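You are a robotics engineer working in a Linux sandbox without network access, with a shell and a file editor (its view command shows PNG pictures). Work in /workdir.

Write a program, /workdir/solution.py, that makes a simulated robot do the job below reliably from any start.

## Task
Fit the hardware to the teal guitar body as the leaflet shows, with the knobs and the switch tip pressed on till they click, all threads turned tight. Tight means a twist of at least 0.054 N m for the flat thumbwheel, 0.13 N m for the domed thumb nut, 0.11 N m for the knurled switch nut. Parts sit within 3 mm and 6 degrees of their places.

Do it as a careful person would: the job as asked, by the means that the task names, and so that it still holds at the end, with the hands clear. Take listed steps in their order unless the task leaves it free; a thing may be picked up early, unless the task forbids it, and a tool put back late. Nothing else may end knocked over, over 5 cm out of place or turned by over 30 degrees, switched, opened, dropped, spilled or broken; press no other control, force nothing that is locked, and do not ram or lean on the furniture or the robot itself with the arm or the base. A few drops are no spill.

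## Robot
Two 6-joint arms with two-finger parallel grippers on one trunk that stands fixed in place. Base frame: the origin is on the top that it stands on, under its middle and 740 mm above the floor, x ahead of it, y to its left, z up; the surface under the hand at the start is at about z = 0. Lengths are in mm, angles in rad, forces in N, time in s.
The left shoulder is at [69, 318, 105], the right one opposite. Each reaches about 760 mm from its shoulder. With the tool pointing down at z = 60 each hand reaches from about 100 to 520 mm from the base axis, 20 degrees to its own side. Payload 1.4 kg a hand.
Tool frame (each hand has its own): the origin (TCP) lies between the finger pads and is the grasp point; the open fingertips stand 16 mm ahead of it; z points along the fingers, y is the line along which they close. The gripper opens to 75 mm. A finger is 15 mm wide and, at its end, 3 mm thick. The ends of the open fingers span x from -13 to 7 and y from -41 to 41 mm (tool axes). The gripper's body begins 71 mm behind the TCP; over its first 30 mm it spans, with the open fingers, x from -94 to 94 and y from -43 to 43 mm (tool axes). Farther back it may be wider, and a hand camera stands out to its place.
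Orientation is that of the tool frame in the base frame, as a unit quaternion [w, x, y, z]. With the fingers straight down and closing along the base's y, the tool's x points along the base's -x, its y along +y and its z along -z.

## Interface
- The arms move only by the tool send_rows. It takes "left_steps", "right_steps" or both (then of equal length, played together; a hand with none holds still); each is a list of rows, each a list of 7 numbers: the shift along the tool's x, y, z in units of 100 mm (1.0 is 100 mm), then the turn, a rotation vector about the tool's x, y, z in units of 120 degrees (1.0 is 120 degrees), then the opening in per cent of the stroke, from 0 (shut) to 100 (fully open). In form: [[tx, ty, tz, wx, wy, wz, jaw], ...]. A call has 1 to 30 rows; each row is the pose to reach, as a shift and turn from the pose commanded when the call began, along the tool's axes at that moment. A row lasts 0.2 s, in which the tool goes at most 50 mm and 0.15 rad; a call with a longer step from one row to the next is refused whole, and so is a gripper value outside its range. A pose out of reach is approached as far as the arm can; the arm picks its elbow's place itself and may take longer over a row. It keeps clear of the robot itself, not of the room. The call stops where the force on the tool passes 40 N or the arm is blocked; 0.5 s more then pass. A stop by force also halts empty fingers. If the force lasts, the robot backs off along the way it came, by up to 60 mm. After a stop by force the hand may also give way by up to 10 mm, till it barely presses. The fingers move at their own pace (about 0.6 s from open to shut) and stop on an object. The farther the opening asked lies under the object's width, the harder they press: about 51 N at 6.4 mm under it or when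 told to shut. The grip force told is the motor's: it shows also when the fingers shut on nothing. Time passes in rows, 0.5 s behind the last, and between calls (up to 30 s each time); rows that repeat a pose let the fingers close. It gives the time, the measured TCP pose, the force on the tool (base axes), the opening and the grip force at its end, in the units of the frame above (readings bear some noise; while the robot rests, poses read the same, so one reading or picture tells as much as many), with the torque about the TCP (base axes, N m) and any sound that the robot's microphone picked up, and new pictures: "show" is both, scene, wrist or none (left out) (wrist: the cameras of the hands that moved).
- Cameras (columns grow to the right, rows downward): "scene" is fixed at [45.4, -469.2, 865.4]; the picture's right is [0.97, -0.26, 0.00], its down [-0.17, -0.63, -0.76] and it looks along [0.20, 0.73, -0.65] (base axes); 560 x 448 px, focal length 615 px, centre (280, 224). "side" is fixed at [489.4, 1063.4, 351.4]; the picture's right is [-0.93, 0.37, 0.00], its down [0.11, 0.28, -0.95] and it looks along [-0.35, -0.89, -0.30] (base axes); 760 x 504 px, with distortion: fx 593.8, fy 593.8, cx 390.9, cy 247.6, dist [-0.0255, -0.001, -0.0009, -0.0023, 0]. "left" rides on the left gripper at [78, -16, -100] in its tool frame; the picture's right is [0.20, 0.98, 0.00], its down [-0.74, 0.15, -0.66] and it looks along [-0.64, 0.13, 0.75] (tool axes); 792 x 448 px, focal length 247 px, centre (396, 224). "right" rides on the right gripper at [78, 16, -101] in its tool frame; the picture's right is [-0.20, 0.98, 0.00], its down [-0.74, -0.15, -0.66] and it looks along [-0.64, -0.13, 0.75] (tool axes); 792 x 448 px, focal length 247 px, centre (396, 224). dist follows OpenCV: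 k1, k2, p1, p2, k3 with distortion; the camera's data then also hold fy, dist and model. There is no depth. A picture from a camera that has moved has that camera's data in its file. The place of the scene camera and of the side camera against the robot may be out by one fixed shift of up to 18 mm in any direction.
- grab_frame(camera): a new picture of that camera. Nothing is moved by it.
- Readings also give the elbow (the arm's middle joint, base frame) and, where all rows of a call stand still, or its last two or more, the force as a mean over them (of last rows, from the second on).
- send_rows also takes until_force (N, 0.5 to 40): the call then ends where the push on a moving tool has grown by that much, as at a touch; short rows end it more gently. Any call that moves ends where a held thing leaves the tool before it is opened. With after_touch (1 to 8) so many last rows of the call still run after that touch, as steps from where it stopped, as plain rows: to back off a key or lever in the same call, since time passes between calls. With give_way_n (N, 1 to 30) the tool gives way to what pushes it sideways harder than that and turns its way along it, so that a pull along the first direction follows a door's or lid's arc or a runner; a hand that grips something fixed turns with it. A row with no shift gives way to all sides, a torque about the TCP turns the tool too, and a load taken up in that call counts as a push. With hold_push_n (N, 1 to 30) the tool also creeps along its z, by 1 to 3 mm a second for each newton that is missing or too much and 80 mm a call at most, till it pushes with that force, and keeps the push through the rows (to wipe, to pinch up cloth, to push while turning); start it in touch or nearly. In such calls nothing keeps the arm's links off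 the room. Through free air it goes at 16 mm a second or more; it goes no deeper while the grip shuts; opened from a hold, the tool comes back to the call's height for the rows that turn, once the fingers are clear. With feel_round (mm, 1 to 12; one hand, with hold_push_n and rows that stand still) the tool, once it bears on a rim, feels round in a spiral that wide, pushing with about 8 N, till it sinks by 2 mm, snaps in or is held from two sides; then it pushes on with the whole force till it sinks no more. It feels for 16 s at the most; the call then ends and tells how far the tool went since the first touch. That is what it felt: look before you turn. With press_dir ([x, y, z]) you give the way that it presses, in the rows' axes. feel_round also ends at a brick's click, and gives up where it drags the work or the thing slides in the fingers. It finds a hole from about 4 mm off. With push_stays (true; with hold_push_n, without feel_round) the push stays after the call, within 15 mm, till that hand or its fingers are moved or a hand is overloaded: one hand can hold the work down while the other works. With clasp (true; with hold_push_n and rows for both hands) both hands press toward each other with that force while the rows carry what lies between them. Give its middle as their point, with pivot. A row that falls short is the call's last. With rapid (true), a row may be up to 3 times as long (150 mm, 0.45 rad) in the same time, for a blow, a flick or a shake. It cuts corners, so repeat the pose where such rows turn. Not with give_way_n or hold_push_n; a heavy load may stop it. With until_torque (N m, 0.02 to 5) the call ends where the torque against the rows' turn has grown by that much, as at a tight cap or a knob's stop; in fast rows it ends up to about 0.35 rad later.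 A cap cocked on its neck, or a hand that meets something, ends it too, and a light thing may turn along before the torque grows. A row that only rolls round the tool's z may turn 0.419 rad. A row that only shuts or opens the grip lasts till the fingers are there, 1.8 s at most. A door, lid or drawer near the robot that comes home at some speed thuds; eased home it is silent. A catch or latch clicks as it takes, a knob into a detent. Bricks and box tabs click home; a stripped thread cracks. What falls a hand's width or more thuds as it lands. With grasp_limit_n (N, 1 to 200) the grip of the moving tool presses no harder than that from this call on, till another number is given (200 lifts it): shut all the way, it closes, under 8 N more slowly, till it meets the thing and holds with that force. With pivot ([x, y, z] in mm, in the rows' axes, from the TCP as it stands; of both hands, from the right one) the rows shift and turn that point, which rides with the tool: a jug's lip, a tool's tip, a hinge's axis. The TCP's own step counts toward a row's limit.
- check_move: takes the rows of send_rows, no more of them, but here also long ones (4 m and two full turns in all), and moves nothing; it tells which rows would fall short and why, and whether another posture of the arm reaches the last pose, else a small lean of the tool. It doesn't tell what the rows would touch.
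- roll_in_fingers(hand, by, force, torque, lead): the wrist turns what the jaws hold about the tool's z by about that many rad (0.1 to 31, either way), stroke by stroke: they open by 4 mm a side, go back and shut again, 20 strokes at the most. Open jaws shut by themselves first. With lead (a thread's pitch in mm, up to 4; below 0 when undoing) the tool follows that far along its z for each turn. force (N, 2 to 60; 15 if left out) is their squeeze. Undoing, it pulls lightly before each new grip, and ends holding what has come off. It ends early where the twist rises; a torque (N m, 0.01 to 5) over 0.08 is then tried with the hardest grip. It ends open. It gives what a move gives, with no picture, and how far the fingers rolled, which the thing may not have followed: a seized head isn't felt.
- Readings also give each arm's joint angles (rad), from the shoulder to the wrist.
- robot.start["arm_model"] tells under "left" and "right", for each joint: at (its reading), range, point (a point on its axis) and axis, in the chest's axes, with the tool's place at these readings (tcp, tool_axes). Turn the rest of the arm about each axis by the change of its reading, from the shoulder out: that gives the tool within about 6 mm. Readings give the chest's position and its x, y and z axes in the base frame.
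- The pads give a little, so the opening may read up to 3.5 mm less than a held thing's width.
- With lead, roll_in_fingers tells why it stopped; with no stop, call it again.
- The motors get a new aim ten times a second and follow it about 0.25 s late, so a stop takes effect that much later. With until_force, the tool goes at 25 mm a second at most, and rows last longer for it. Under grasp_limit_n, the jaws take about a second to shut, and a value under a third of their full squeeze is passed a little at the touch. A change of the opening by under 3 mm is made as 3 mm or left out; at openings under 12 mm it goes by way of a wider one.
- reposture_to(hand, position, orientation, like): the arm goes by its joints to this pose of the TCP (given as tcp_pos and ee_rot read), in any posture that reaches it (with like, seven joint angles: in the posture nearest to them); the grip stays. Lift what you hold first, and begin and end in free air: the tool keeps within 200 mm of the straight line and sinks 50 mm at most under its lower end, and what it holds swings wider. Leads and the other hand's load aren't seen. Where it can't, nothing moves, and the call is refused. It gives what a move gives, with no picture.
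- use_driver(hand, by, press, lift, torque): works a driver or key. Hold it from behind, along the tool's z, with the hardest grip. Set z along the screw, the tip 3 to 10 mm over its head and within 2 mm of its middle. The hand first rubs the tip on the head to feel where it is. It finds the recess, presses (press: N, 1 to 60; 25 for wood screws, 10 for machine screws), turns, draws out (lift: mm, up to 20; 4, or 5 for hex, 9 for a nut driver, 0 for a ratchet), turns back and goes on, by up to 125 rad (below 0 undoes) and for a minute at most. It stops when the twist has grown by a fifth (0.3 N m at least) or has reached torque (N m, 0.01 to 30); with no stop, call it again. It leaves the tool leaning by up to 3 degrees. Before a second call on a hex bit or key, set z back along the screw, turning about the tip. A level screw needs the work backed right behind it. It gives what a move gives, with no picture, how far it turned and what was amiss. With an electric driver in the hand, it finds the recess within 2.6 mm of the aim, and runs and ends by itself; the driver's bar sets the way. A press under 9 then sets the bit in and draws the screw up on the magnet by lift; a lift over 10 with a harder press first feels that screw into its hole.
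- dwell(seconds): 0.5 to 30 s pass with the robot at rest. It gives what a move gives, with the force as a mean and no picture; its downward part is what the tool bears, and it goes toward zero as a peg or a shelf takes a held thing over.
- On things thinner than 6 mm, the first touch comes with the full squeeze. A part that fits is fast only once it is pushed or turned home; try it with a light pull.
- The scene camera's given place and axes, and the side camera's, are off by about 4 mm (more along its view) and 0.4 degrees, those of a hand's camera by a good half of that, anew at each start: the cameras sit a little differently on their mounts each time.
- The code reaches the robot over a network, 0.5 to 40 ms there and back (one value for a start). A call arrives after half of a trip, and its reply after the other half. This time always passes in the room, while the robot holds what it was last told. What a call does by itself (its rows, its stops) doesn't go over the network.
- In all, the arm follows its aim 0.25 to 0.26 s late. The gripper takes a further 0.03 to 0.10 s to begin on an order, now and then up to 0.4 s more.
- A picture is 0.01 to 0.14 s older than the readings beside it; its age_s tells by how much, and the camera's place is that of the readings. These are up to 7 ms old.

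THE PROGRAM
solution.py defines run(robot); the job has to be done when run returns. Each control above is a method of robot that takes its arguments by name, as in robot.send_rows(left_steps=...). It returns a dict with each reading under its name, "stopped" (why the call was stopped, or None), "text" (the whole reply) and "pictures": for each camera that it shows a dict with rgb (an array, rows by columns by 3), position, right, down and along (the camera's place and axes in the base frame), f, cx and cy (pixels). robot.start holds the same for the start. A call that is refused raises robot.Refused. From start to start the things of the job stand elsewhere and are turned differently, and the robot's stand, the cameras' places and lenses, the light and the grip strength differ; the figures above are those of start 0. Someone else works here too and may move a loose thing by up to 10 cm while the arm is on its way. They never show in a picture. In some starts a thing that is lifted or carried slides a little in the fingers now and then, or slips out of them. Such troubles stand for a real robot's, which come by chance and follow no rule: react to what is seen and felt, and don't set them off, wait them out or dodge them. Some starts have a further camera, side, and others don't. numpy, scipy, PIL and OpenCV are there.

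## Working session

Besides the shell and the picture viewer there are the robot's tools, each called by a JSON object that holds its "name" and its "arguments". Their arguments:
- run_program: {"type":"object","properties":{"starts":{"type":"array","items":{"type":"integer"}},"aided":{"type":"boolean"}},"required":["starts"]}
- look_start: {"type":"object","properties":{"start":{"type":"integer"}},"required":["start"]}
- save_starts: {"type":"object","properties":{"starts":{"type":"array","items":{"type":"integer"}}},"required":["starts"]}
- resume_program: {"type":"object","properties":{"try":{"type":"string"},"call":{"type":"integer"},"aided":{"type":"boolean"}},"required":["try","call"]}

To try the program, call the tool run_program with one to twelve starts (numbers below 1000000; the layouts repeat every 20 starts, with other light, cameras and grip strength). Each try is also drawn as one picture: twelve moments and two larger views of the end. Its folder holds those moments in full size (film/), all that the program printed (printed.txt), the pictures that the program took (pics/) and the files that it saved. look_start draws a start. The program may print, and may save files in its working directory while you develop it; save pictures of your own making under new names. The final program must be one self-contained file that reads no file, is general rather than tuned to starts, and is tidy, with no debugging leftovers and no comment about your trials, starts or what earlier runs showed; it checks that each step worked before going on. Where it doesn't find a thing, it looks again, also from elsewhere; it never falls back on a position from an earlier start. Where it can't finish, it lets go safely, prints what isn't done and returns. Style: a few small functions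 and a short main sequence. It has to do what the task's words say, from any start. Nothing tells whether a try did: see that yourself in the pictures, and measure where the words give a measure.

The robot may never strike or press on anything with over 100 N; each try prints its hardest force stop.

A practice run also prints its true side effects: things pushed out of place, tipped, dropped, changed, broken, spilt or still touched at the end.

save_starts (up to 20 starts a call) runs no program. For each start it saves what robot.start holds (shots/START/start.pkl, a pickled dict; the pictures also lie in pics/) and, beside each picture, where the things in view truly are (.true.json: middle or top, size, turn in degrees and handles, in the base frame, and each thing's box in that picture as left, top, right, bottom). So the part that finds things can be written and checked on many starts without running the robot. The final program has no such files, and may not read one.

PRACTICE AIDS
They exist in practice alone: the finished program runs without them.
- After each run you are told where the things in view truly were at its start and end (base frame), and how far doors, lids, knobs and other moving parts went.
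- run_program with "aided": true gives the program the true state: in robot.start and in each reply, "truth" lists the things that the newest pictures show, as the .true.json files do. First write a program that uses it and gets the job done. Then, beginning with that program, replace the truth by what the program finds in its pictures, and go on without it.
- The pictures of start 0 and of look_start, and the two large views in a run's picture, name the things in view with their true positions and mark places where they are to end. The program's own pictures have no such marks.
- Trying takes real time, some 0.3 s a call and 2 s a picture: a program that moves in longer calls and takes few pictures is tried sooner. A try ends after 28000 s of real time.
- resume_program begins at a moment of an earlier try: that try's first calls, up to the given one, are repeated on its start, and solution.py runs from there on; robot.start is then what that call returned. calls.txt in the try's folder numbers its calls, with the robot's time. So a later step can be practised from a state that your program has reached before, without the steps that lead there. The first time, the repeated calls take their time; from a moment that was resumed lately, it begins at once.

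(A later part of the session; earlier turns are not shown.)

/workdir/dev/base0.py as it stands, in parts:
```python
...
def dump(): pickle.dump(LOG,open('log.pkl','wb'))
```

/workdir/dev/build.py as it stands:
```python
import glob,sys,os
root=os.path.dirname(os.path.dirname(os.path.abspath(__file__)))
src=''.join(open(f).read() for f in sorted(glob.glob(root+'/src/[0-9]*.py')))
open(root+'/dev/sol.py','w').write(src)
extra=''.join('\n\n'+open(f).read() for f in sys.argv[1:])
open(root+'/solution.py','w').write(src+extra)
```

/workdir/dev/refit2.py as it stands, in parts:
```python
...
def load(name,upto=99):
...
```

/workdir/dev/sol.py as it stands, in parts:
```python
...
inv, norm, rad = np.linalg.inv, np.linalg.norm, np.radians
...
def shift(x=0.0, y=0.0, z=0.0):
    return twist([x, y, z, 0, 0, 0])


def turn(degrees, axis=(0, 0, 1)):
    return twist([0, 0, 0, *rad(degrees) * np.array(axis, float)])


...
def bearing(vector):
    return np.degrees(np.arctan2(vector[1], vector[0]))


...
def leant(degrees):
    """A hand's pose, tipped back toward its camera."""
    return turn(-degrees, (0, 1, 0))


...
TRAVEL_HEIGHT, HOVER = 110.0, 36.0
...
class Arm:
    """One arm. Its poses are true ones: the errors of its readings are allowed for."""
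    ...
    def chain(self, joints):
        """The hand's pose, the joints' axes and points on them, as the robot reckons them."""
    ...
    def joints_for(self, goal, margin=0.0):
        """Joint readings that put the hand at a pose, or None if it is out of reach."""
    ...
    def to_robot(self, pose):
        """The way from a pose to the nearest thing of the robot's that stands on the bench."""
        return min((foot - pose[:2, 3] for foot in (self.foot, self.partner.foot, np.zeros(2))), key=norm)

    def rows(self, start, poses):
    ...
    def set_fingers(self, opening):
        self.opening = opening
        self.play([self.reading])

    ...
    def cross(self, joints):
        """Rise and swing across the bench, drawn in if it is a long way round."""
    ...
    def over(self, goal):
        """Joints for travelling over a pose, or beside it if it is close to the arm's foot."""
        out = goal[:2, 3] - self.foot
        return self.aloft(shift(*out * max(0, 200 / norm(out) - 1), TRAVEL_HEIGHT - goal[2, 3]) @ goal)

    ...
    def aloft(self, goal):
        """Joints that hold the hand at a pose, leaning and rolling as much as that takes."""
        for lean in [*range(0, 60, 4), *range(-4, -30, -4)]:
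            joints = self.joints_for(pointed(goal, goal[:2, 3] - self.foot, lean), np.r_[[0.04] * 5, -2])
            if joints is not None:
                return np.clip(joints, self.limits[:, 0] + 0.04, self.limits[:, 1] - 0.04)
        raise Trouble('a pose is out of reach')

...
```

```bash
cd /workdir/dev; python3 - <<'P'
import pickle, numpy as np
np.set_printoptions(precision=2, suppress=True, linewidth=200)
res=pickle.load(open('../runs/030_start75/res.pkl','rb'))
print(len(res))
import collections
print(collections.Counter((r[0],r[1]) for r in res))
L=[r for r in res if r[0]=='left']
for r in sorted(L,key=lambda r:(len(r[7]),r[8]))[:40]: print(r[4:9], r[10], r[11][:120].replace('\n',' '))
P
cat ../shots/15/*left*.json 2>/dev/null | head -50; ls ../shots | head -30
```

```text
1121
Counter({('left', None): 470, ('right', 40): 217, ('right', 100): 217, ('right', -5): 217})
(0, 0, 44, [12], 8.0) [0.8  0.33 2.33 1.25 1.68 0.85] left hand would fall short: row 12 (row 12: the arm would meet the robot's body; short by 8.0 mm and 0.0 rad; no clear p
(0, 60, 36, [7], 8.0) [0.28 0.15 2.47 1.11 1.36 0.22] left hand would fall short: row 7 (row 7: the arm would meet the robot's body; short by 8.0 mm and 0.017 rad; no clear p
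(345, 0, 36, [7], 14.0) [0.83 0.2  2.39 1.18 1.65 0.6 ] left hand would fall short: row 7 (row 7: the arm would meet the robot's body; short by 14.0 mm and 0.035 rad; another p
(330, -30, 44, [7], 24.0) [1.15 0.32 2.34 1.23 1.8  0.72] left hand would fall short: row 7 (row 7: the arm would meet the robot's body; short by 24.0 mm and 0.087 rad; another p
(345, -30, 36, [7, 12], 8.0) [1.09 0.12 2.42 1.19 1.8  0.9 ] left hand would fall short: row 7, 12 (row 7: the arm would meet the robot's body; short by 8.0 mm and 0.017 rad; no cle
(0, 30, 28, [7, 12], 9.0) [0.54 0.03 2.48 1.12 1.52 0.53] left hand would fall short: row 7, 12 (row 7: the arm would meet the robot's body; short by 9.0 mm and 0.017 rad; no cle
(0, 60, 28, [7, 12], 11.0) [ 0.32 -0.02  2.53  1.08  1.39  0.28] left hand would fall short: row 7, 12 (row 7: the arm would meet the robot's body; short by 11.0 mm and 0.0 rad; no clea
(345, 0, 28, [7, 12], 14.0) [0.82 0.04 2.46 1.13 1.64 0.57] left hand would fall short: row 7, 12 (row 7: the arm would meet the robot's body; short by 14.0 mm and 0.035 rad; no cl
(330, -30, 36, [7, 12], 24.0) [1.13 0.16 2.4  1.17 1.78 0.67] left hand would fall short: row 7, 12 (row 7: the arm would meet the robot's body; short by 24.0 mm and 0.07 rad; no cle
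(15, -90, 36, [7, 8], 52.0) [ 1.66 -0.39  2.66  1.31  2.04  2.02] left hand would fall short: row 7, 8 (row 7: the arm would meet the robot's body; short by 52.0 mm and 0.017 rad; no cle
(0, 0, 36, [7, 11, 12], 5.0) [0.79 0.17 2.4  1.19 1.68 0.82] left hand would fall short: row 7, 11, 12 (row 7: the arm would meet the robot's body; short by 5.0 mm and 0.017 rad; no
(345, -30, 28, [7, 11, 12], 9.0) [ 1.04 -0.04  2.49  1.15  1.78  0.83] left hand would fall short: row 7, 11, 12 (row 7: the arm would meet the robot's body; short by 9.0 mm and 0.017 rad; no
(345, 0, 20, [7, 11, 12], 12.0) [ 0.8  -0.14  2.53  1.1   1.63  0.55] left hand would fall short: row 7, 11, 12 (row 7: the arm would meet the robot's body; short by 12.0 mm and 0.017 rad; n
(0, 0, 28, [7, 10, 11, 12], 14.0) [0.77 0.   2.47 1.15 1.66 0.79] left hand would fall short: row 7, 10, 11, 12 (row 7: the arm would meet the robot's body; short by 14.0 mm and 0.017 ra
(0, 30, 36, [8, 9, 10, 11, 12], 34.0) [0.53 0.2  2.42 1.16 1.52 0.52] left hand would fall short: row 8, 9, 10, 11, 12 (row 8: the arm would meet the robot's body; short by 34.0 mm and 0.0 r
(210, 60, 28, [7, 8, 9, 10, 11], 44.0) [ 0.68 -0.41  2.63  1.29  1.24 -2.  ] left hand would fall short: row 7, 8, 9, 10, 11 (row 7: the arm would meet the robot's body; short by 44.0 mm and 0.07 r
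(225, 90, 28, [7, 8, 9, 10, 11], 55.0) [ 0.45 -0.6   2.7   1.3   1.15 -1.96] left hand would fall short: row 7, 8, 9, 10, 11 (row 7: the arm would meet the robot's body; short by 55.0 mm and 0.0 ra
(210, 90, 20, [7, 8, 9, 10, 11], 56.0) [ 0.68 -0.8   2.73  1.31  1.24 -1.95] left hand would fall short: row 7, 8, 9, 10, 11 (row 7: the arm would meet the robot's body; short by 56.0 mm and 0.0 ra
(300, 60, 44, [7, 8, 9, 10, 11, 12], 3.0) [ 0.45  0.24  2.41  1.19  1.21 -0.73] left hand would fall short: row 7, 8, 9, 10, 11, 12 (row 7: the arm would meet the robot's body; short by 3.0 mm and 0.0
(270, 30, 44, [7, 8, 9, 10, 11, 12], 4.0) [ 0.81  0.29  2.34  1.24  1.32 -0.86] left hand would fall short: row 7, 8, 9, 10, 11, 12 (row 7: the arm would meet the robot's body; short by 4.0 mm and 0.0
(285, 60, 36, [7, 8, 9, 10, 11, 12], 5.0) [ 0.54  0.04  2.48  1.16  1.22 -0.86] left hand would fall short: row 7, 8, 9, 10, 11, 12 (row 7: the arm would meet the robot's body; short by 5.0 mm and 0.0
(240, 0, 44, [7, 8, 9, 10, 11, 12], 8.0) [ 1.15  0.3   2.34  1.26  1.44 -0.99] left hand would fall short: row 7, 8, 9, 10, 11, 12 (row 7: the arm would meet the robot's body; short by 8.0 mm and 0.0
(345, 60, 36, [7, 8, 9, 10, 11, 12], 8.0) [0.34 0.15 2.46 1.11 1.33 0.01] left hand would fall short: row 7, 8, 9, 10, 11, 12 (row 7: the arm would meet the robot's body; short by 8.0 mm and 0.0
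(345, 60, 20, [7, 8, 9, 10, 11, 12], 9.0) [ 0.44 -0.19  2.58  1.06  1.4   0.15] left hand would fall short: row 7, 8, 9, 10, 11, 12 (row 7: the arm would meet the robot's body; short by 9.0 mm and 0.0
(345, 60, 28, [7, 8, 9, 10, 11, 12], 9.0) [ 0.38 -0.02  2.52  1.08  1.36  0.07] left hand would fall short: row 7, 8, 9, 10, 11, 12 (row 7: the arm would meet the robot's body; short by 9.0 mm and 0.0
(255, 30, 36, [7, 8, 9, 10, 11, 12], 10.0) [ 0.87  0.09  2.43  1.21  1.33 -1.04] left hand would fall short: row 7, 8, 9, 10, 11, 12 (row 7: the arm would meet the robot's body; short by 10.0 mm and 0.
(270, 60, 36, [7, 8, 9, 10, 11, 12], 11.0) [ 0.58 -0.01  2.49  1.19  1.2  -1.09] left hand would fall short: row 7, 8, 9, 10, 11, 12 (row 7: the arm would meet the robot's body; short by 11.0 mm and 0.
(345, -30, 20, [7, 8, 9, 10, 11, 12], 11.0) [ 0.98 -0.21  2.55  1.11  1.74  0.75] left hand would fall short: row 7, 8, 9, 10, 11, 12 (row 7: the arm would meet the robot's body; short by 11.0 mm and 0.
(345, 0, 12, [7, 8, 9, 10, 11, 12], 11.0) [ 0.77 -0.32  2.6   1.07  1.61  0.52] left hand would fall short: row 7, 8, 9, 10, 11, 12 (row 7: the arm would meet the robot's body; short by 11.0 mm and 0.
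(345, 30, 12, [7, 8, 9, 10, 11, 12], 11.0) [ 0.64 -0.32  2.6   1.06  1.53  0.38] left hand would fall short: row 7, 8, 9, 10, 11, 12 (row 7: the arm would meet the robot's body; short by 11.0 mm and 0.
(345, 30, 20, [7, 8, 9, 10, 11, 12], 11.0) [ 0.62 -0.13  2.54  1.08  1.51  0.35] left hand would fall short: row 7, 8, 9, 10, 11, 12 (row 7: the arm would meet the robot's body; short by 11.0 mm and 0.
(345, 30, 28, [7, 8, 9, 10, 11, 12], 11.0) [0.6  0.05 2.47 1.11 1.5  0.32] left hand would fall short: row 7, 8, 9, 10, 11, 12 (row 7: the arm would meet the robot's body; short by 11.0 mm and 0.
(345, 60, 12, [7, 8, 9, 10, 11, 12], 11.0) [ 0.52 -0.37  2.63  1.05  1.45  0.25] left hand would fall short: row 7, 8, 9, 10, 11, 12 (row 7: the arm would meet the robot's body; short by 11.0 mm and 0.
(270, 30, 36, [7, 8, 9, 10, 11, 12], 12.0) [ 0.84  0.14  2.41  1.18  1.34 -0.8 ] left hand would fall short: row 7, 8, 9, 10, 11, 12 (row 7: the arm would meet the robot's body; short by 12.0 mm and 0.
(285, 90, 36, [7, 8, 9, 10, 11, 12], 12.0) [ 0.28 -0.18  2.59  1.16  1.1  -1.13] left hand would fall short: row 7, 8, 9, 10, 11, 12 (row 7: the arm would meet the robot's body; short by 12.0 mm and 0.
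(345, -60, 36, [7, 8, 9, 10, 11, 12], 12.0) [ 1.35 -0.04  2.5   1.2   1.94  1.19] left hand would fall short: row 7, 8, 9, 10, 11, 12 (row 7: the arm would meet the robot's body; short by 12.0 mm and 0.
(345, 30, 36, [7, 8, 9, 10, 11, 12], 12.0) [0.59 0.21 2.4  1.15 1.49 0.3 ] left hand would fall short: row 7, 8, 9, 10, 11, 12 (row 7: the arm would meet the robot's body; short by 12.0 mm and 0.
(0, -30, 36, [7, 8, 9, 10, 11, 12], 14.0) [1.06 0.07 2.44 1.22 1.82 1.13] left hand would fall short: row 7, 8, 9, 10, 11, 12 (row 7: the arm would meet the robot's body; short by 14.0 mm and 0.
(210, -30, 44, [7, 8, 9, 10, 11, 12], 14.0) [ 1.51  0.26  2.4   1.25  1.56 -1.12] left hand would fall short: row 7, 8, 9, 10, 11, 12 (row 7: the arm would meet the robot's body; short by 14.0 mm and 0.
(270, 60, 28, [7, 8, 9, 10, 11, 12], 14.0) [ 0.66 -0.17  2.55  1.14  1.25 -0.97] left hand would fall short: row 7, 8, 9, 10, 11, 12 (row 7: the arm would meet the robot's body; short by 14.0 mm and 0.
0
1
10
11
12
13
14
15
16
17
18
19
2
3
4
5
6
7
8
9
```

```bash
cd /workdir/dev; python3 - <<'P'
import pickle, numpy as np, json, glob
np.set_printoptions(precision=1, suppress=True, linewidth=200)
s=pickle.load(open('../shots/15/start.pkl','rb'))
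print(s['arm_model']['left'])
print(glob.glob('../shots/15/*'), glob.glob('../shots/15/pics/*'))
P
```

```text
{'at': [-1.08577, 0.37071, 0.0, 1.42716, 1.33308, 1.57778, -1.08455], 'range': [[-2.58309, 3.01942], [-1.53589, 2.05949], [0.0, 0.0], [0.03491, 3.05433], [-1.53589, 1.53589], [0.03491, 3.10669], [-2.05949, 2.05949]], 'point': [[60.0, 300.0, -40.9], [69.3, 317.7, 0.0], [69.3, 317.7, 0.0], [113.9, 402.3, 246.1], [231.5, 625.4, 249.4], [250.3, 661.0, 175.9], [231.8, 626.6, 140.1]], 'axis': [[0.0, 0.0, -1.0], [-0.8847, 0.4663, 0.0], [0.0, 0.0, 0.0], [-0.8847, 0.4663, 0.0], [-0.8847, 0.4663, 0.0], [0.4662, 0.8846, 0.0106], [0.0011, -0.0126, 0.9999]], 'slides': [False, False, False, False, False, False, False], 'tcp': [187.7, 628.2, 9.2], 'tool_axes': [[-1.0, -0.0012, 0.0011], [-0.0012, 0.9999, 0.0126], [-0.0011, 0.0126, -0.9999]]}
['../shots/15/start.pkl', '../shots/15/pics'] ['../shots/15/pics/000_scene.png', '../shots/15/pics/000_left.json', '../shots/15/pics/000_left.png', '../shots/15/pics/000_side.true.json', '../shots/15/pics/000_scene.json', '../shots/15/pics/000_scene.true.json', '../shots/15/pics/000_right.true.json', '../shots/15/pics/000_right.png', '../shots/15/pics/000_left.true.json', '../shots/15/pics/000_side.json', '../shots/15/pics/000_right.json', '../shots/15/pics/000_side.png']
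```

View /workdir/shots/15/pics/000_scene.png

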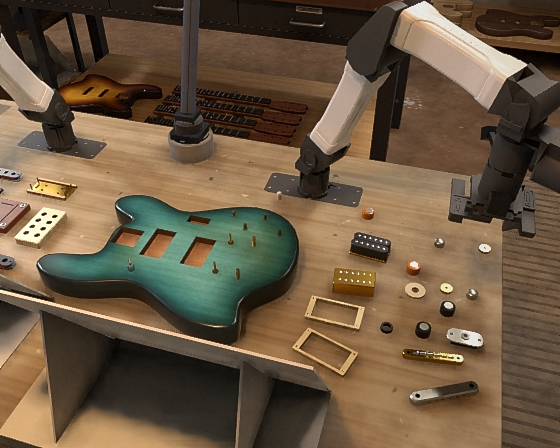

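View /workdir/shots/15/pics/000_side.png

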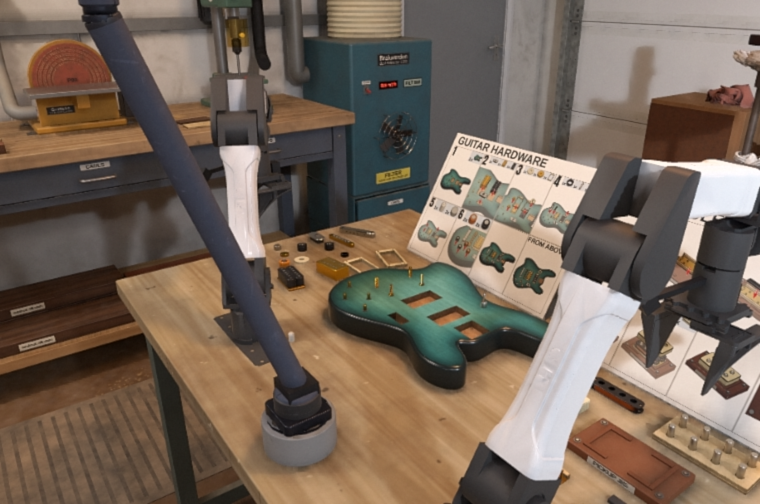

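```bash
cd /workdir/dev; python3 - <<'P'
import pickle, numpy as np
np.set_printoptions(precision=2, suppress=True, linewidth=200)
res=pickle.load(open('../runs/030_start75/res.pkl','rb'))
for park in (40,100,-5):
  L=[r for r in res if r[0]=='right' and r[1]==park]
  print(park)
  for r in sorted(L,key=lambda r:(len(r[7]),r[8]))[:8]: print(r[4:9], r[10], r[11][:150].replace('\n',' '))
L=[r for r in res if r[0]=='left']
print('left: goal row ok')
for r in L:
  if 8 not in r[7]: print(r[4:9], 'side %.0f pitch %.0f'%(np.degrees(np.arcsin(r[9][2,1])),np.degrees(np.arcsin(r[9][2,0]))))
P
```

```text
40
(90, -60, 20, [7, 8, 9, 10, 11], 38.0) [ 1.54  1.06  0.68  1.09  1.71 -0.05] right hand would fall short: row 7, 8, 9, 10, 11 (row 7: the arm would meet the robot's body; short by 38.0 mm and 0.07 rad; no clear posture reaches 
(75, -60, 20, [7, 8, 9, 10, 11], 50.0) [1.52 1.05 0.69 1.08 1.7  0.19] right hand would fall short: row 7, 8, 9, 10, 11 (row 7: the arm would meet the other arm; short by 50.0 mm and 0.105 rad; no clear posture reaches th
(105, -60, 20, [7, 8, 9, 10, 11], 63.0) [ 1.56  1.05  0.71  1.07  1.72 -0.29] right hand would fall short: row 7, 8, 9, 10, 11 (row 7: the arm would meet the other arm; short by 63.0 mm and 0.14 rad; no clear posture reaches the
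(330, -90, 36, [7, 8, 9, 10, 11], 65.0) [1.59 0.69 1.45 0.62 2.09 2.02] right hand would fall short: row 7, 8, 9, 10, 11 (row 7: the arm would meet the other arm; short by 65.0 mm and 0.0 rad; no clear posture reaches the 
(330, -90, 28, [7, 8, 9, 10, 11], 68.0) [1.55 0.75 1.29 0.8  1.96 2.02] right hand would fall short: row 7, 8, 9, 10, 11 (row 7: the arm would meet the other arm; short by 68.0 mm and 0.0 rad; no clear posture reaches the 
(165, -60, 12, [6, 7, 8, 9, 10, 11], 5.0) [ 1.6   1.07  0.68  1.21  1.67 -1.29] right hand would fall short: row 6, 7, 8, 9, 10, 11 (row 6: the arm would meet the other arm; short by 5.0 mm and 0.017 rad; no clear posture reaches 
(165, -90, 20, [6, 7, 8, 9, 10, 11], 7.0) [ 1.67  1.08  0.71  1.18  1.87 -1.24] right hand would fall short: row 6, 7, 8, 9, 10, 11 (row 6: the arm would meet the other arm; short by 7.0 mm and 0.017 rad; no clear posture reaches 
(90, 0, 36, [7, 8, 9, 10, 11, 12], 15.0) [ 1.36  0.86  1.13  0.69  1.13 -0.11] right hand would fall short: row 7, 8, 9, 10, 11, 12 (row 7: the arm would meet the robot's body; short by 15.0 mm and 0.0 rad; no clear posture reach
100
(105, -60, 20, [7, 8, 9, 10, 11], 35.0) [ 1.56  1.05  0.71  1.07  1.72 -0.29] right hand would fall short: row 7, 8, 9, 10, 11 (row 7: the arm would meet the robot's body; short by 35.0 mm and 0.07 rad; no clear posture reaches 
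(330, -90, 28, [7, 8, 9, 10, 11], 42.0) [1.55 0.75 1.29 0.8  1.96 2.02] right hand would fall short: row 7, 8, 9, 10, 11 (row 7: the arm would meet the robot's body; short by 42.0 mm and 0.0 rad; no clear posture reaches t
(330, -90, 36, [7, 8, 9, 10, 11], 48.0) [1.59 0.69 1.45 0.62 2.09 2.02] right hand would fall short: row 7, 8, 9, 10, 11 (row 7: the arm would meet the robot's body; short by 48.0 mm and 0.0 rad; no clear posture reaches t
(90, -60, 20, [7, 8, 9, 10, 11], 49.0) [ 1.54  1.06  0.68  1.09  1.71 -0.05] right hand would fall short: row 7, 8, 9, 10, 11 (row 7: the arm would meet the other arm; short by 49.0 mm and 0.087 rad; no clear posture reaches th
(75, -60, 20, [7, 8, 9, 10, 11], 52.0) [1.52 1.05 0.69 1.08 1.7  0.19] right hand would fall short: row 7, 8, 9, 10, 11 (row 7: the arm would meet the other arm; short by 52.0 mm and 0.105 rad; no clear posture reaches th
(165, -60, 12, [7, 8, 9, 10, 11], 58.0) [ 1.6   1.07  0.68  1.21  1.67 -1.29] right hand would fall short: row 7, 8, 9, 10, 11 (row 7: the arm would meet the other arm; short by 58.0 mm and 0.14 rad; no clear posture reaches the
(165, -90, 20, [7, 8, 9, 10, 11], 66.0) [ 1.67  1.08  0.71  1.18  1.87 -1.24] right hand would fall short: row 7, 8, 9, 10, 11 (row 7: the arm would meet the other arm; short by 66.0 mm and 0.157 rad; no clear posture reaches th
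(135, -90, 28, [7, 8, 9, 10, 11], 71.0) [ 1.68  1.1   0.7   1.1   2.   -0.73] right hand would fall short: row 7, 8, 9, 10, 11 (row 7: the arm would meet the other arm; short by 71.0 mm and 0.157 rad; no clear posture reaches th
-5
(330, -90, 36, [6, 7, 8, 9, 10, 11], 24.0) [1.59 0.69 1.45 0.62 2.09 2.02] right hand would fall short: row 6, 7, 8, 9, 10, 11 (row 6: the arm would meet the other arm; short by 24.0 mm and 0.052 rad; no clear posture reaches
(330, -90, 28, [6, 7, 8, 9, 10, 11], 37.0) [1.55 0.75 1.29 0.8  1.96 2.02] right hand would fall short: row 6, 7, 8, 9, 10, 11 (row 6: the arm would meet the other arm; short by 37.0 mm and 0.052 rad; no clear posture reaches
(75, -60, 20, [5, 6, 7, 8, 9, 10, 11], 5.0) [1.52 1.05 0.69 1.08 1.7  0.19] right hand would fall short: row 5, 6, 7, 8, 9, 10, 11 (row 5: the arm would meet the other arm; short by 5.0 mm and 0.0 rad; no clear posture reaches
(165, -60, 12, [5, 6, 7, 8, 9, 10, 11], 6.0) [ 1.6   1.07  0.68  1.21  1.67 -1.29] right hand would fall short: row 5, 6, 7, 8, 9, 10, 11 (row 5: the arm would meet the other arm; short by 6.0 mm and 0.017 rad; no clear posture reach
(330, -30, 44, [6, 7, 8, 9, 10, 11, 12], 7.0) [ 1.35  0.57  1.93 -0.1   1.36  1.95] right hand would fall short: row 6, 7, 8, 9, 10, 11, 12 (row 6: the arm would meet the other arm; short by 7.0 mm and 0.017 rad; no clear posture reac
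(150, -30, 44, [6, 7, 8, 9, 10, 11, 12], 8.0) [ 1.54  0.56  1.78  0.03  1.49 -1.05] right hand would fall short: row 6, 7, 8, 9, 10, 11, 12 (row 6: the arm would meet the other arm; short by 8.0 mm and 0.017 rad; no clear posture reac
(330, -30, 36, [6, 7, 8, 9, 10, 11, 12], 9.0) [1.36 0.59 1.77 0.17 1.4  1.94] right hand would fall short: row 6, 7, 8, 9, 10, 11, 12 (row 6: the arm would meet the other arm; short by 9.0 mm and 0.017 rad; no clear posture reac
(330, 0, 28, [6, 7, 8, 9, 10, 11, 12], 9.0) [1.3  0.78 1.36 0.67 1.2  1.88] right hand would fall short: row 6, 7, 8, 9, 10, 11, 12 (row 6: the arm would meet the other arm; short by 9.0 mm and 0.017 rad; no clear posture reac
left: goal row ok
(0, 0, 28, [7, 10, 11, 12], 14.0) side 23 pitch -15
(0, 0, 36, [7, 11, 12], 5.0) side 29 pitch -19
(0, 0, 44, [12], 8.0) side 35 pitch -23
(0, 30, 28, [7, 12], 9.0) side 12 pitch -25
(0, 60, 28, [7, 12], 11.0) side -2 pitch -28
(0, 60, 36, [7], 8.0) side -3 pitch -36
(330, -30, 36, [7, 12], 24.0) side 29 pitch -19
(330, -30, 44, [7], 24.0) side 35 pitch -23
(345, -30, 28, [7, 11, 12], 9.0) side 26 pitch -9
(345, -30, 36, [7, 12], 8.0) side 34 pitch -11
(345, 0, 20, [7, 11, 12], 12.0) side 13 pitch -15
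(345, 0, 28, [7, 12], 14.0) side 18 pitch -21
(345, 0, 36, [7], 14.0) side 22 pitch -27
```

```bash
cd /workdir/dev; cat > e_grip.py <<'P'
import re
def run(robot):
    arms = [Arm(robot, 'left'), Arm(robot, 'right')]; arms[0].partner, arms[1].partner = arms[::-1]
    res = []; arm = arms[0]
    arm.cross(arm.aloft(shift(*arm.foot, TRAVEL_HEIGHT) @ turn(0) @ shift(260)))
    for opening, spots in ((24, ((102, 239), (80, 225), (120, 270))), (48, ((150, 300), (130, 228)))):
        arm.set_fingers(opening)
        for x, y in spots:
            P = shift(x, y); toward = arm.to_robot(P); toward /= norm(toward); out = bearing(-toward)
            for roll, pitch, side in itertools.product(range(-105, 106, 15), (0, 10, 20, 28, 36), (0, 12, 24)):
                hand = P @ turn(out + roll) @ turn(side * (-1 if roll >= 0 else 1) * -1, (1, 0, 0)) @ leant(-pitch)
                stages = [arm.joints_for(shift(*toward * b) @ hand @ shift(z=h), 0.02) for b, h in ((0, HOVER), (0, 18), (0, 0), (4, 0), (8, 0), (12, 0), (18, 0))]
                if any(j is None for j in stages[:3]): continue
                try: route = [*np.linspace(arm.over(arm.hand), arm.over(hand), 6), *[j for j in stages if j is not None]]
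                except Trouble: continue
                text = robot.check_move(**{arm.side + '_steps': arm.rows(arm.reading, [arm.chain(j)[0] for j in route])})['text']
                bad = [] if 'every row' in text else [int(k) for k in re.search(r'short: row ([0-9, ]+)', text).group(1).replace(',', ' ').split()]
                short = re.search(r'short by ([0-9.]+)', text)
                res.append((x, y, roll, pitch, side, bad, float(short.group(1)) if short else 0, hand, stages[2], text[:150]))
            pickle.dump(res, open('res.pkl', 'wb'))
P
python3 - <<'P'
from sol import *
for roll in (45,-45):
    h=turn(roll) @ turn(12 * (-1 if roll >= 0 else 1) * -1, (1, 0, 0)) @ leant(-20)
    print(roll,h[:3,2], (turn(roll)@leant(-20))[:3,2])
P
python3 build.py dbg.py e_grip.py
```

```text
45 [0.37999439 0.10369513 0.91915808] [0.24184476 0.24184476 0.93969262]
-45 [ 0.37999439 -0.10369513  0.91915808] [ 0.24184476 -0.24184476  0.93969262]
```

{"name": "run_program", "arguments": {"starts": [75]}}

```text
start 75: the program ran to its end; ended at 80 s after 1129 calls; force stops 0; side effects: none; picture: runs/031_start75/film.png
truly, at the start (base frame, mm): open black pickup middle [216.0, 445.0, 13.0], turned -5.0 degrees; cream pickup ring middle [380.0, 416.0, 4.0], turned -1.0 degrees; covered gold pickup middle [311.0, 434.0, 13.0], turned 8.0 degrees; cream pickup ring middle [459.0, 418.0, 4.0], turned -17.0 degrees; saddle bridge middle [422.0, 577.0, 7.0], turned 8.0 degrees; tailpiece middle [483.0, 598.0, 7.0], turned 28.0 degrees; jack plate middle [377.0, 621.0, 9.0], turned -90.0 degrees; cream switch washer middle [290.0, 536.0, 2.0], turned -86.0 degrees; flat thumbwheel middle [150.0, 646.0, 3.0], turned -87.0 degrees; domed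 thumb nut middle [274.0, 629.0, 7.0], turned -90.0 degrees; flat thumbwheel middle [272.0, 586.0, 3.0], turned -79.0 degrees; domed thumb nut middle [160.0, 566.0, 7.0], turned -104.0 degrees; black knob middle [376.0, 558.0, 8.0], turned -112.0 degrees; black knob middle [321.0, 591.0, 8.0], turned -115.0 degrees; orange knob middle [114.0, 424.0, 8.0], turned -118.0 degrees; orange knob middle [242.0, 527.0, 8.0], turned -108.0 degrees
truly, at the end (base frame, mm): open black pickup middle [216.0, 445.0, 13.0], turned -5.0 degrees; cream pickup ring middle [380.0, 416.0, 4.0], turned -1.0 degrees; covered gold pickup middle [311.0, 434.0, 13.0], turned 8.0 degrees; cream pickup ring middle [459.0, 418.0, 4.0], turned -17.0 degrees; saddle bridge middle [422.0, 577.0, 7.0], turned 8.0 degrees; tailpiece middle [483.0, 598.0, 7.0], turned 28.0 degrees; jack plate middle [377.0, 621.0, 9.0], turned -90.0 degrees; cream switch washer middle [290.0, 536.0, 2.0], turned -86.0 degrees; flat thumbwheel middle [150.0, 646.0, 3.0], turned -87.0 degrees; domed thumb nut middle [274.0, 629.0, 7.0], turned -90.0 degrees; flat thumbwheel middle [272.0, 586.0, 3.0], turned -79.0 degrees; domed thumb nut middle [160.0, 566.0, 7.0], turned -104.0 degrees; black knob middle [376.0, 558.0, 8.0], turned -112.0 degrees; black knob middle [321.0, 591.0, 8.0], turned -115.0 degrees; orange knob middle [114.0, 424.0, 8.0], turned -118.0 degrees; orange knob middle [242.0, 527.0, 8.0], turned -108.0 degrees
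```

```bash
cd /workdir/dev; cat > pr.py <<'P'
import pickle, numpy as np, sys, itertools
res=pickle.load(open(f'../runs/{sys.argv[1]}/res.pkl','rb'))
D={r[:5]:r for r in res}
for xy in dict.fromkeys(r[:2] for r in res):
    print(xy, 'r=%.0f'%np.hypot(xy[0]-60,xy[1]-300))
    print('           '+''.join('%8d'%r for r in range(-105,106,15)))
    for side in sorted({r[4] for r in res}):
        for pitch in sorted({r[3] for r in res}):
            row=''
            for roll in range(-105,106,15):
                r=D.get((*xy,roll,pitch,side))
                row+=' '+('       ' if r is None else ''.join('.' if k in r[5] else c for k,c in zip(range(7,14),'HhG1234')))
            print('s%2d p%2d    '%(side,pitch)+row)
P
python3 pr.py 031_start75
```

```text
(102, 239) r=74
               -105     -90     -75     -60     -45     -30     -15       0      15      30      45      60      75      90     105
s 0 p 0     ....... ....... ....... ....... ....... ....... ....... ....... ....... ....... ....... ....... ....... ....... .......
s 0 p10     ....... ....... ....... ....... ....... ....... ....... ....... ....... ....... ....... ....... ....... ....... .......
s 0 p20     ....... ....... ....... ....... ....... ....... ....... ....... ....... ....... HhG.... HhG1... ....... ....... .......
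s 0 p28     ....... ....... ....... ....... ....... ....... ....... ....... ....... HhG.... HhG12.. HhG1234 HhG1... ....... .......
s 0 p36     ....... ....... ....... ....... ....... ....... ....... ....... Hh..... HhG12.. HhG1234 HhG1234 HhG1234 HhG1... .......
s12 p 0     ....... ....... ....... ....... ....... ....... ....... ....... ....... ....... ....... ....... ....... ....... .......
s12 p10     ....... ....... ....... ....... ....... ....... ....... ....... ....... ....... ....... ....... ....... ....... .......
s12 p20     ....... ....... ....... ....... ....... ....... ....... ....... ....... ....... HhG1... HhG123. HhG1... H...... .......
s12 p28     ....... ....... ....... ....... ....... ....... ....... ....... ....... HhG1... HhG123. HhG1234 HhG123. Hh..... .......
s12 p36     ....... ....... ....... ....... ....... ....... ....... ....... HhG1... HhG123. HhG1234 HhG1234 HhG1234 HhG123. H......
s24 p 0     ....... ....... ....... ....... ....... H...... ....... ....... ....... ....... ....... ....... ....... ....... .......
s24 p10     ....... ....... ....... ....... ....... H...... ....... ....... ....... ....... ....... ....... ....... ....... .......
s24 p20     ....... ....... ....... ....... ....... H...... H...... ....... ....... ....... HhG12.. HhG12.. HhG123. HhG.... H......
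s24 p28     ....... ....... ....... ....... ....... ....... H...... ....... ....... HhG12.. HhG123. HhG1234 HhG1234 HhG1234 HhG1...
s24 p36     ....... ....... ....... ....... ....... ....... H...... ....... HhG1... HhG123. HhG1234 HhG1234 HhG1234 HhG1234 HhG123.
(80, 225) r=78
               -105     -90     -75     -60     -45     -30     -15       0      15      30      45      60      75      90     105
s 0 p 0     ....... ....... ....... ....... ....... ....... ....... ....... ....... ....... ....... ....... ....... ....... .......
s 0 p10     ....... ....... ....... ....... ....... ....... ....... ....... ....... ....... ....... ....... ....... ....... .......
s 0 p20     ....... ....... ....... ....... ....... ....... ....... ....... ....... ....... ....... ....... ....... ....... .......
s 0 p28     ....... ....... ....... ....... ....... ....... ....... ....... ....... ....... ....... ....... ....... ....... .......
s 0 p36     ....... ....... ....... ....... ....... ....... ....... ....... ....... ....... ....... ....... ....... ....... .......
s12 p 0     ....... ....... ....... ....... ....... ....... ....... ....... ....... ....... ....... ....... ....... ....... .......
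s12 p10     ....... ....... ....... ....... ....... ....... ....... ....... ....... ....... ....... ....... ....... ....... .......
s12 p20     ....... ....... ....... ....... ....... ....... ....... ....... ....... ....... ....... ....... ....... ....... .......
s12 p28     ....... ....... ....... ....... ....... ....... ....... ....... ....... ....... ....... ....... ....... ....... .......
s12 p36     ....... ....... ....... ....... ....... ....... ....... ....... ....... ....... ....... ....... ....... ....... .......
s24 p 0     ....... ....... ....... ....... ....... ....... ....... ....... ....... ....... ....... ....... ....... ....... .......
s24 p10     ....... ....... ....... ....... ....... ....... ....... ....... ....... ....... ....... ....... ....... ....... .......
s24 p20     ....... ....... ....... ....... ....... ....... ....... ....... ....... ....... ....... ....... ....... ....... .......
s24 p28     ....... ....... ....... ....... ....... ....... ....... ....... ....... ....... ....... ....... ....... ....... .......
s24 p36     ....... ....... ....... ....... ....... ....... ....... ....... ....... ....... ....... ....... ....... ....... .......
(120, 270) r=67
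               -105     -90     -75     -60     -45     -30     -15       0      15      30      45      60      75      90     105
s 0 p 0     ....... ....... ....... ....... ....... ....... ....... ....... ....... ....... ....... ....... ....... ....... .......
s 0 p10     ....... ....... ....... ....... ....... ....... ....... ....... ....... H...... ....... ....... ....... ....... .......
s 0 p20     ....... ....... ....... ....... ....... ....... ....... ....... ....... H...... HhG1... ....... ....... ....... .......
s 0 p28     ....... ....... ....... ....... ....... ....... ....... ....... H...... Hh..... HhG12.. HhG1234 H...... ....... .......
s 0 p36     ....... ....... ....... ....... ....... H...... H...... H...... Hh..... HhG1... HhG123. HhG1234 HhG123. ....... .......
s12 p 0     ....... ....... ....... ....... ....... ....... ....... ....... ....... ....... ....... ....... ....... ....... .......
s12 p10     ....... ....... ....... ....... H...... ....... ....... ....... Hh..... HhG1... H...... ....... ....... ....... .......
s12 p20     ....... ....... ....... Hh..... H...... ....... ....... H...... HhG12.. HhG1234 HhG123. HhG1... H...... ....... .......
s12 p28     ....... ....... ....... Hh..... H...... H...... H...... Hh..... HhG1234 HhG1234 HhG1234 HhG1234 HhG12.. H...... .......
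s12 p36     ....... ....... ....... Hh..... Hh..... Hh..... Hh..... HhG12.. HhG1234 HhG1234 HhG1234 HhG1234 HhG1234 HhG12.. .......
s24 p 0     H...... Hh..... Hh..... H...... H...... ....... ....... ....... H...... H...... H...... H...... Hh..... Hh..... Hh.....
s24 p10     ....... H...... Hh..... HhG1... HhG12.. HhG12.. ....... H...... HhG12.. HhG123. HhG12.. HhG1... HhG1... Hh..... Hh.....
s24 p20     ....... ....... Hh..... HhG12.. HhG1234 HhG1... H...... HhG1... HhG1234 HhG1234 HhG1234 HhG123. HhG123. HhG1... Hh.....
s24 p28     ....... ....... H...... HhG1... HhG1234 HhG12.. Hh..... HhG123. HhG1234 HhG1234 HhG1234 HhG1234 HhG1234 HhG123. Hh.....
s24 p36     ....... ....... H...... HhG1... HhG1234 HhG123. HhG1... HhG1234 HhG1234 HhG1234 HhG1234 HhG1234 HhG1234 HhG1234 HhG1...
(150, 300) r=90
               -105     -90     -75     -60     -45     -30     -15       0      15      30      45      60      75      90     105
s 0 p 0     ....... ....... ....... ....... ....... ....... ....... ....... ....... Hh..... ....... ....... ....... ....... .......
s 0 p10     ....... ....... ....... ....... ....... ....... ....... ....... ....... HhG.... HhG123. ....... ....... ....... .......
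s 0 p20     ....... ....... ....... H...... ....... ....... ....... H...... Hh..... HhG123. HhG1234 HhG1234 ....... ....... .......
s 0 p28     ....... ....... H...... H...... H...... H...... H...... Hh..... HhG1... HhG1234 HhG1234 HhG1234 HhG123. ....... .......
s 0 p36     ....... H...... H...... Hh..... Hh..... HhG.... HhG.... HhG12.. HhG1234 HhG1234 HhG1234 HhG1234 HhG123. Hh..... .......
s12 p 0     ....... H...... H...... H...... H...... ....... ....... ....... Hh..... HhG123. HhG1... H...... ....... H...... .......
s12 p10     ....... H...... H...... HhG12.. HhG123. H...... ....... H...... HhG1... HhG1234 HhG1234 HhG12.. Hh..... H...... .......
s12 p20     H...... HhG.... HhG12.. HhG1234 HhG12.. Hh..... H...... Hh..... HhG1234 HhG1234 HhG1234 HhG1234 HhG123. Hh..... .......
s12 p28     H...... HhG12.. HhG1234 HhG1234 HhG12.. HhG.... Hh..... HhG123. HhG1234 HhG1234 HhG1234 HhG1234 HhG1234 HhG12.. H......
s12 p36     ....... HhG12.. HhG1234 HhG1234 HhG123. HhG123. HhG123. HhG1234 HhG1234 HhG1234 HhG1234 HhG1234 HhG1234 HhG12.. .......
s24 p 0     HhG12.. HhG123. HhG123. HhG123. HhG123. HhG12.. H...... H...... HhG1234 HhG1234 HhG123. HhG123. HhG123. HhG123. HhG12..
s24 p10     HhG12.. HhG123. HhG123. HhG1234 HhG1234 HhG1234 H...... HhG1... HhG1234 HhG1234 HhG1234 HhG1234 HhG123. HhG123. HhG12..
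s24 p20     Hh..... HhG1234 HhG1234 HhG1234 HhG1234 HhG1234 HhG.... HhG1234 HhG1234 HhG1234 HhG1234 HhG1234 HhG1234 HhG123. Hh.....
s24 p28     H...... HhG123. HhG1234 HhG1234 HhG1234 HhG1234 HhG123. HhG1234 HhG1234 HhG1234 HhG1234 HhG1234 HhG1234 HhG1234 Hh.....
s24 p36     H...... HhG123. HhG1234 HhG1234 HhG1234 HhG1234 HhG1234 HhG1234 HhG1234 HhG1234 HhG1234 HhG1234 HhG1234 HhG1234 H......
(130, 228) r=100
               -105     -90     -75     -60     -45     -30     -15       0      15      30      45      60      75      90     105
s 0 p 0     ....... ....... ....... ....... ....... ....... ....... ....... ....... Hh..... HhG12.. ....... ....... ....... .......
s 0 p10     ....... ....... ....... ....... ....... ....... ....... ....... H...... HhG12.. HhG1234 HhG12.. ....... ....... .......
s 0 p20     ....... ....... ....... ....... H...... H...... H...... H...... HhG.... HhG1234 HhG1234 HhG1234 HhG12.. ....... .......
s 0 p28     ....... ....... ....... ....... H...... Hh..... Hh..... HhG.... HhG123. HhG1234 HhG1234 HhG1234 HhG1234 HhG1... .......
s 0 p36     ....... ....... ....... ....... Hh..... HhG1... HhG123. HhG1234 HhG1234 HhG1234 HhG1234 HhG1234 HhG1234 HhG1234 .......
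s12 p 0     H...... H...... H...... Hh..... Hh..... H...... ....... ....... Hh..... HhG1234 HhG123. HhG12.. HhG1... HhG1... Hh.....
s12 p10     ....... ....... H...... Hh..... Hh..... H...... ....... H...... HhG123. HhG1234 HhG1234 HhG1234 HhG123. HhG1... Hh.....
s12 p20     ....... ....... ....... Hh..... Hh..... Hh..... Hh..... HhG1... HhG1234 HhG1234 HhG1234 HhG1234 HhG1234 HhG123. HhG1...
s12 p28     ....... ....... ....... Hh..... HhG.... HhG12.. HhG1... HhG1234 HhG1234 HhG1234 HhG1234 HhG1234 HhG1234 HhG1234 HhG1...
s12 p36     ....... ....... ....... Hh..... HhG1... HhG12.. HhG1234 HhG1234 HhG1234 HhG1234 HhG1234 HhG1234 HhG1234 HhG1234 HhG123.
s24 p 0     H...... Hh..... Hh..... HhG12.. HhG123. HhG123. H...... H...... HhG123. HhG1234 HhG1234 HhG1234 HhG1234 HhG1234 HhG123.
s24 p10     H...... H...... Hh..... HhG12.. HhG123. HhG123. Hh..... HhG12.. HhG1234 HhG1234 HhG1234 HhG1234 HhG1234 HhG1234 HhG1234
s24 p20     ....... ....... Hh..... HhG1... HhG123. HhG123. HhG123. HhG1234 HhG1234 HhG1234 HhG1234 HhG1234 HhG1234 HhG1234 HhG1234
s24 p28     ....... ....... H...... HhG1... HhG123. HhG123. HhG1234 HhG1234 HhG1234 HhG1234 HhG1234 HhG1234 HhG1234 HhG1234 HhG1234
s24 p36     ....... ....... H...... HhG1... HhG123. HhG1234 HhG1234 HhG1234 HhG1234 HhG1234 HhG1234 HhG1234 HhG1234 HhG1234 HhG1234
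```

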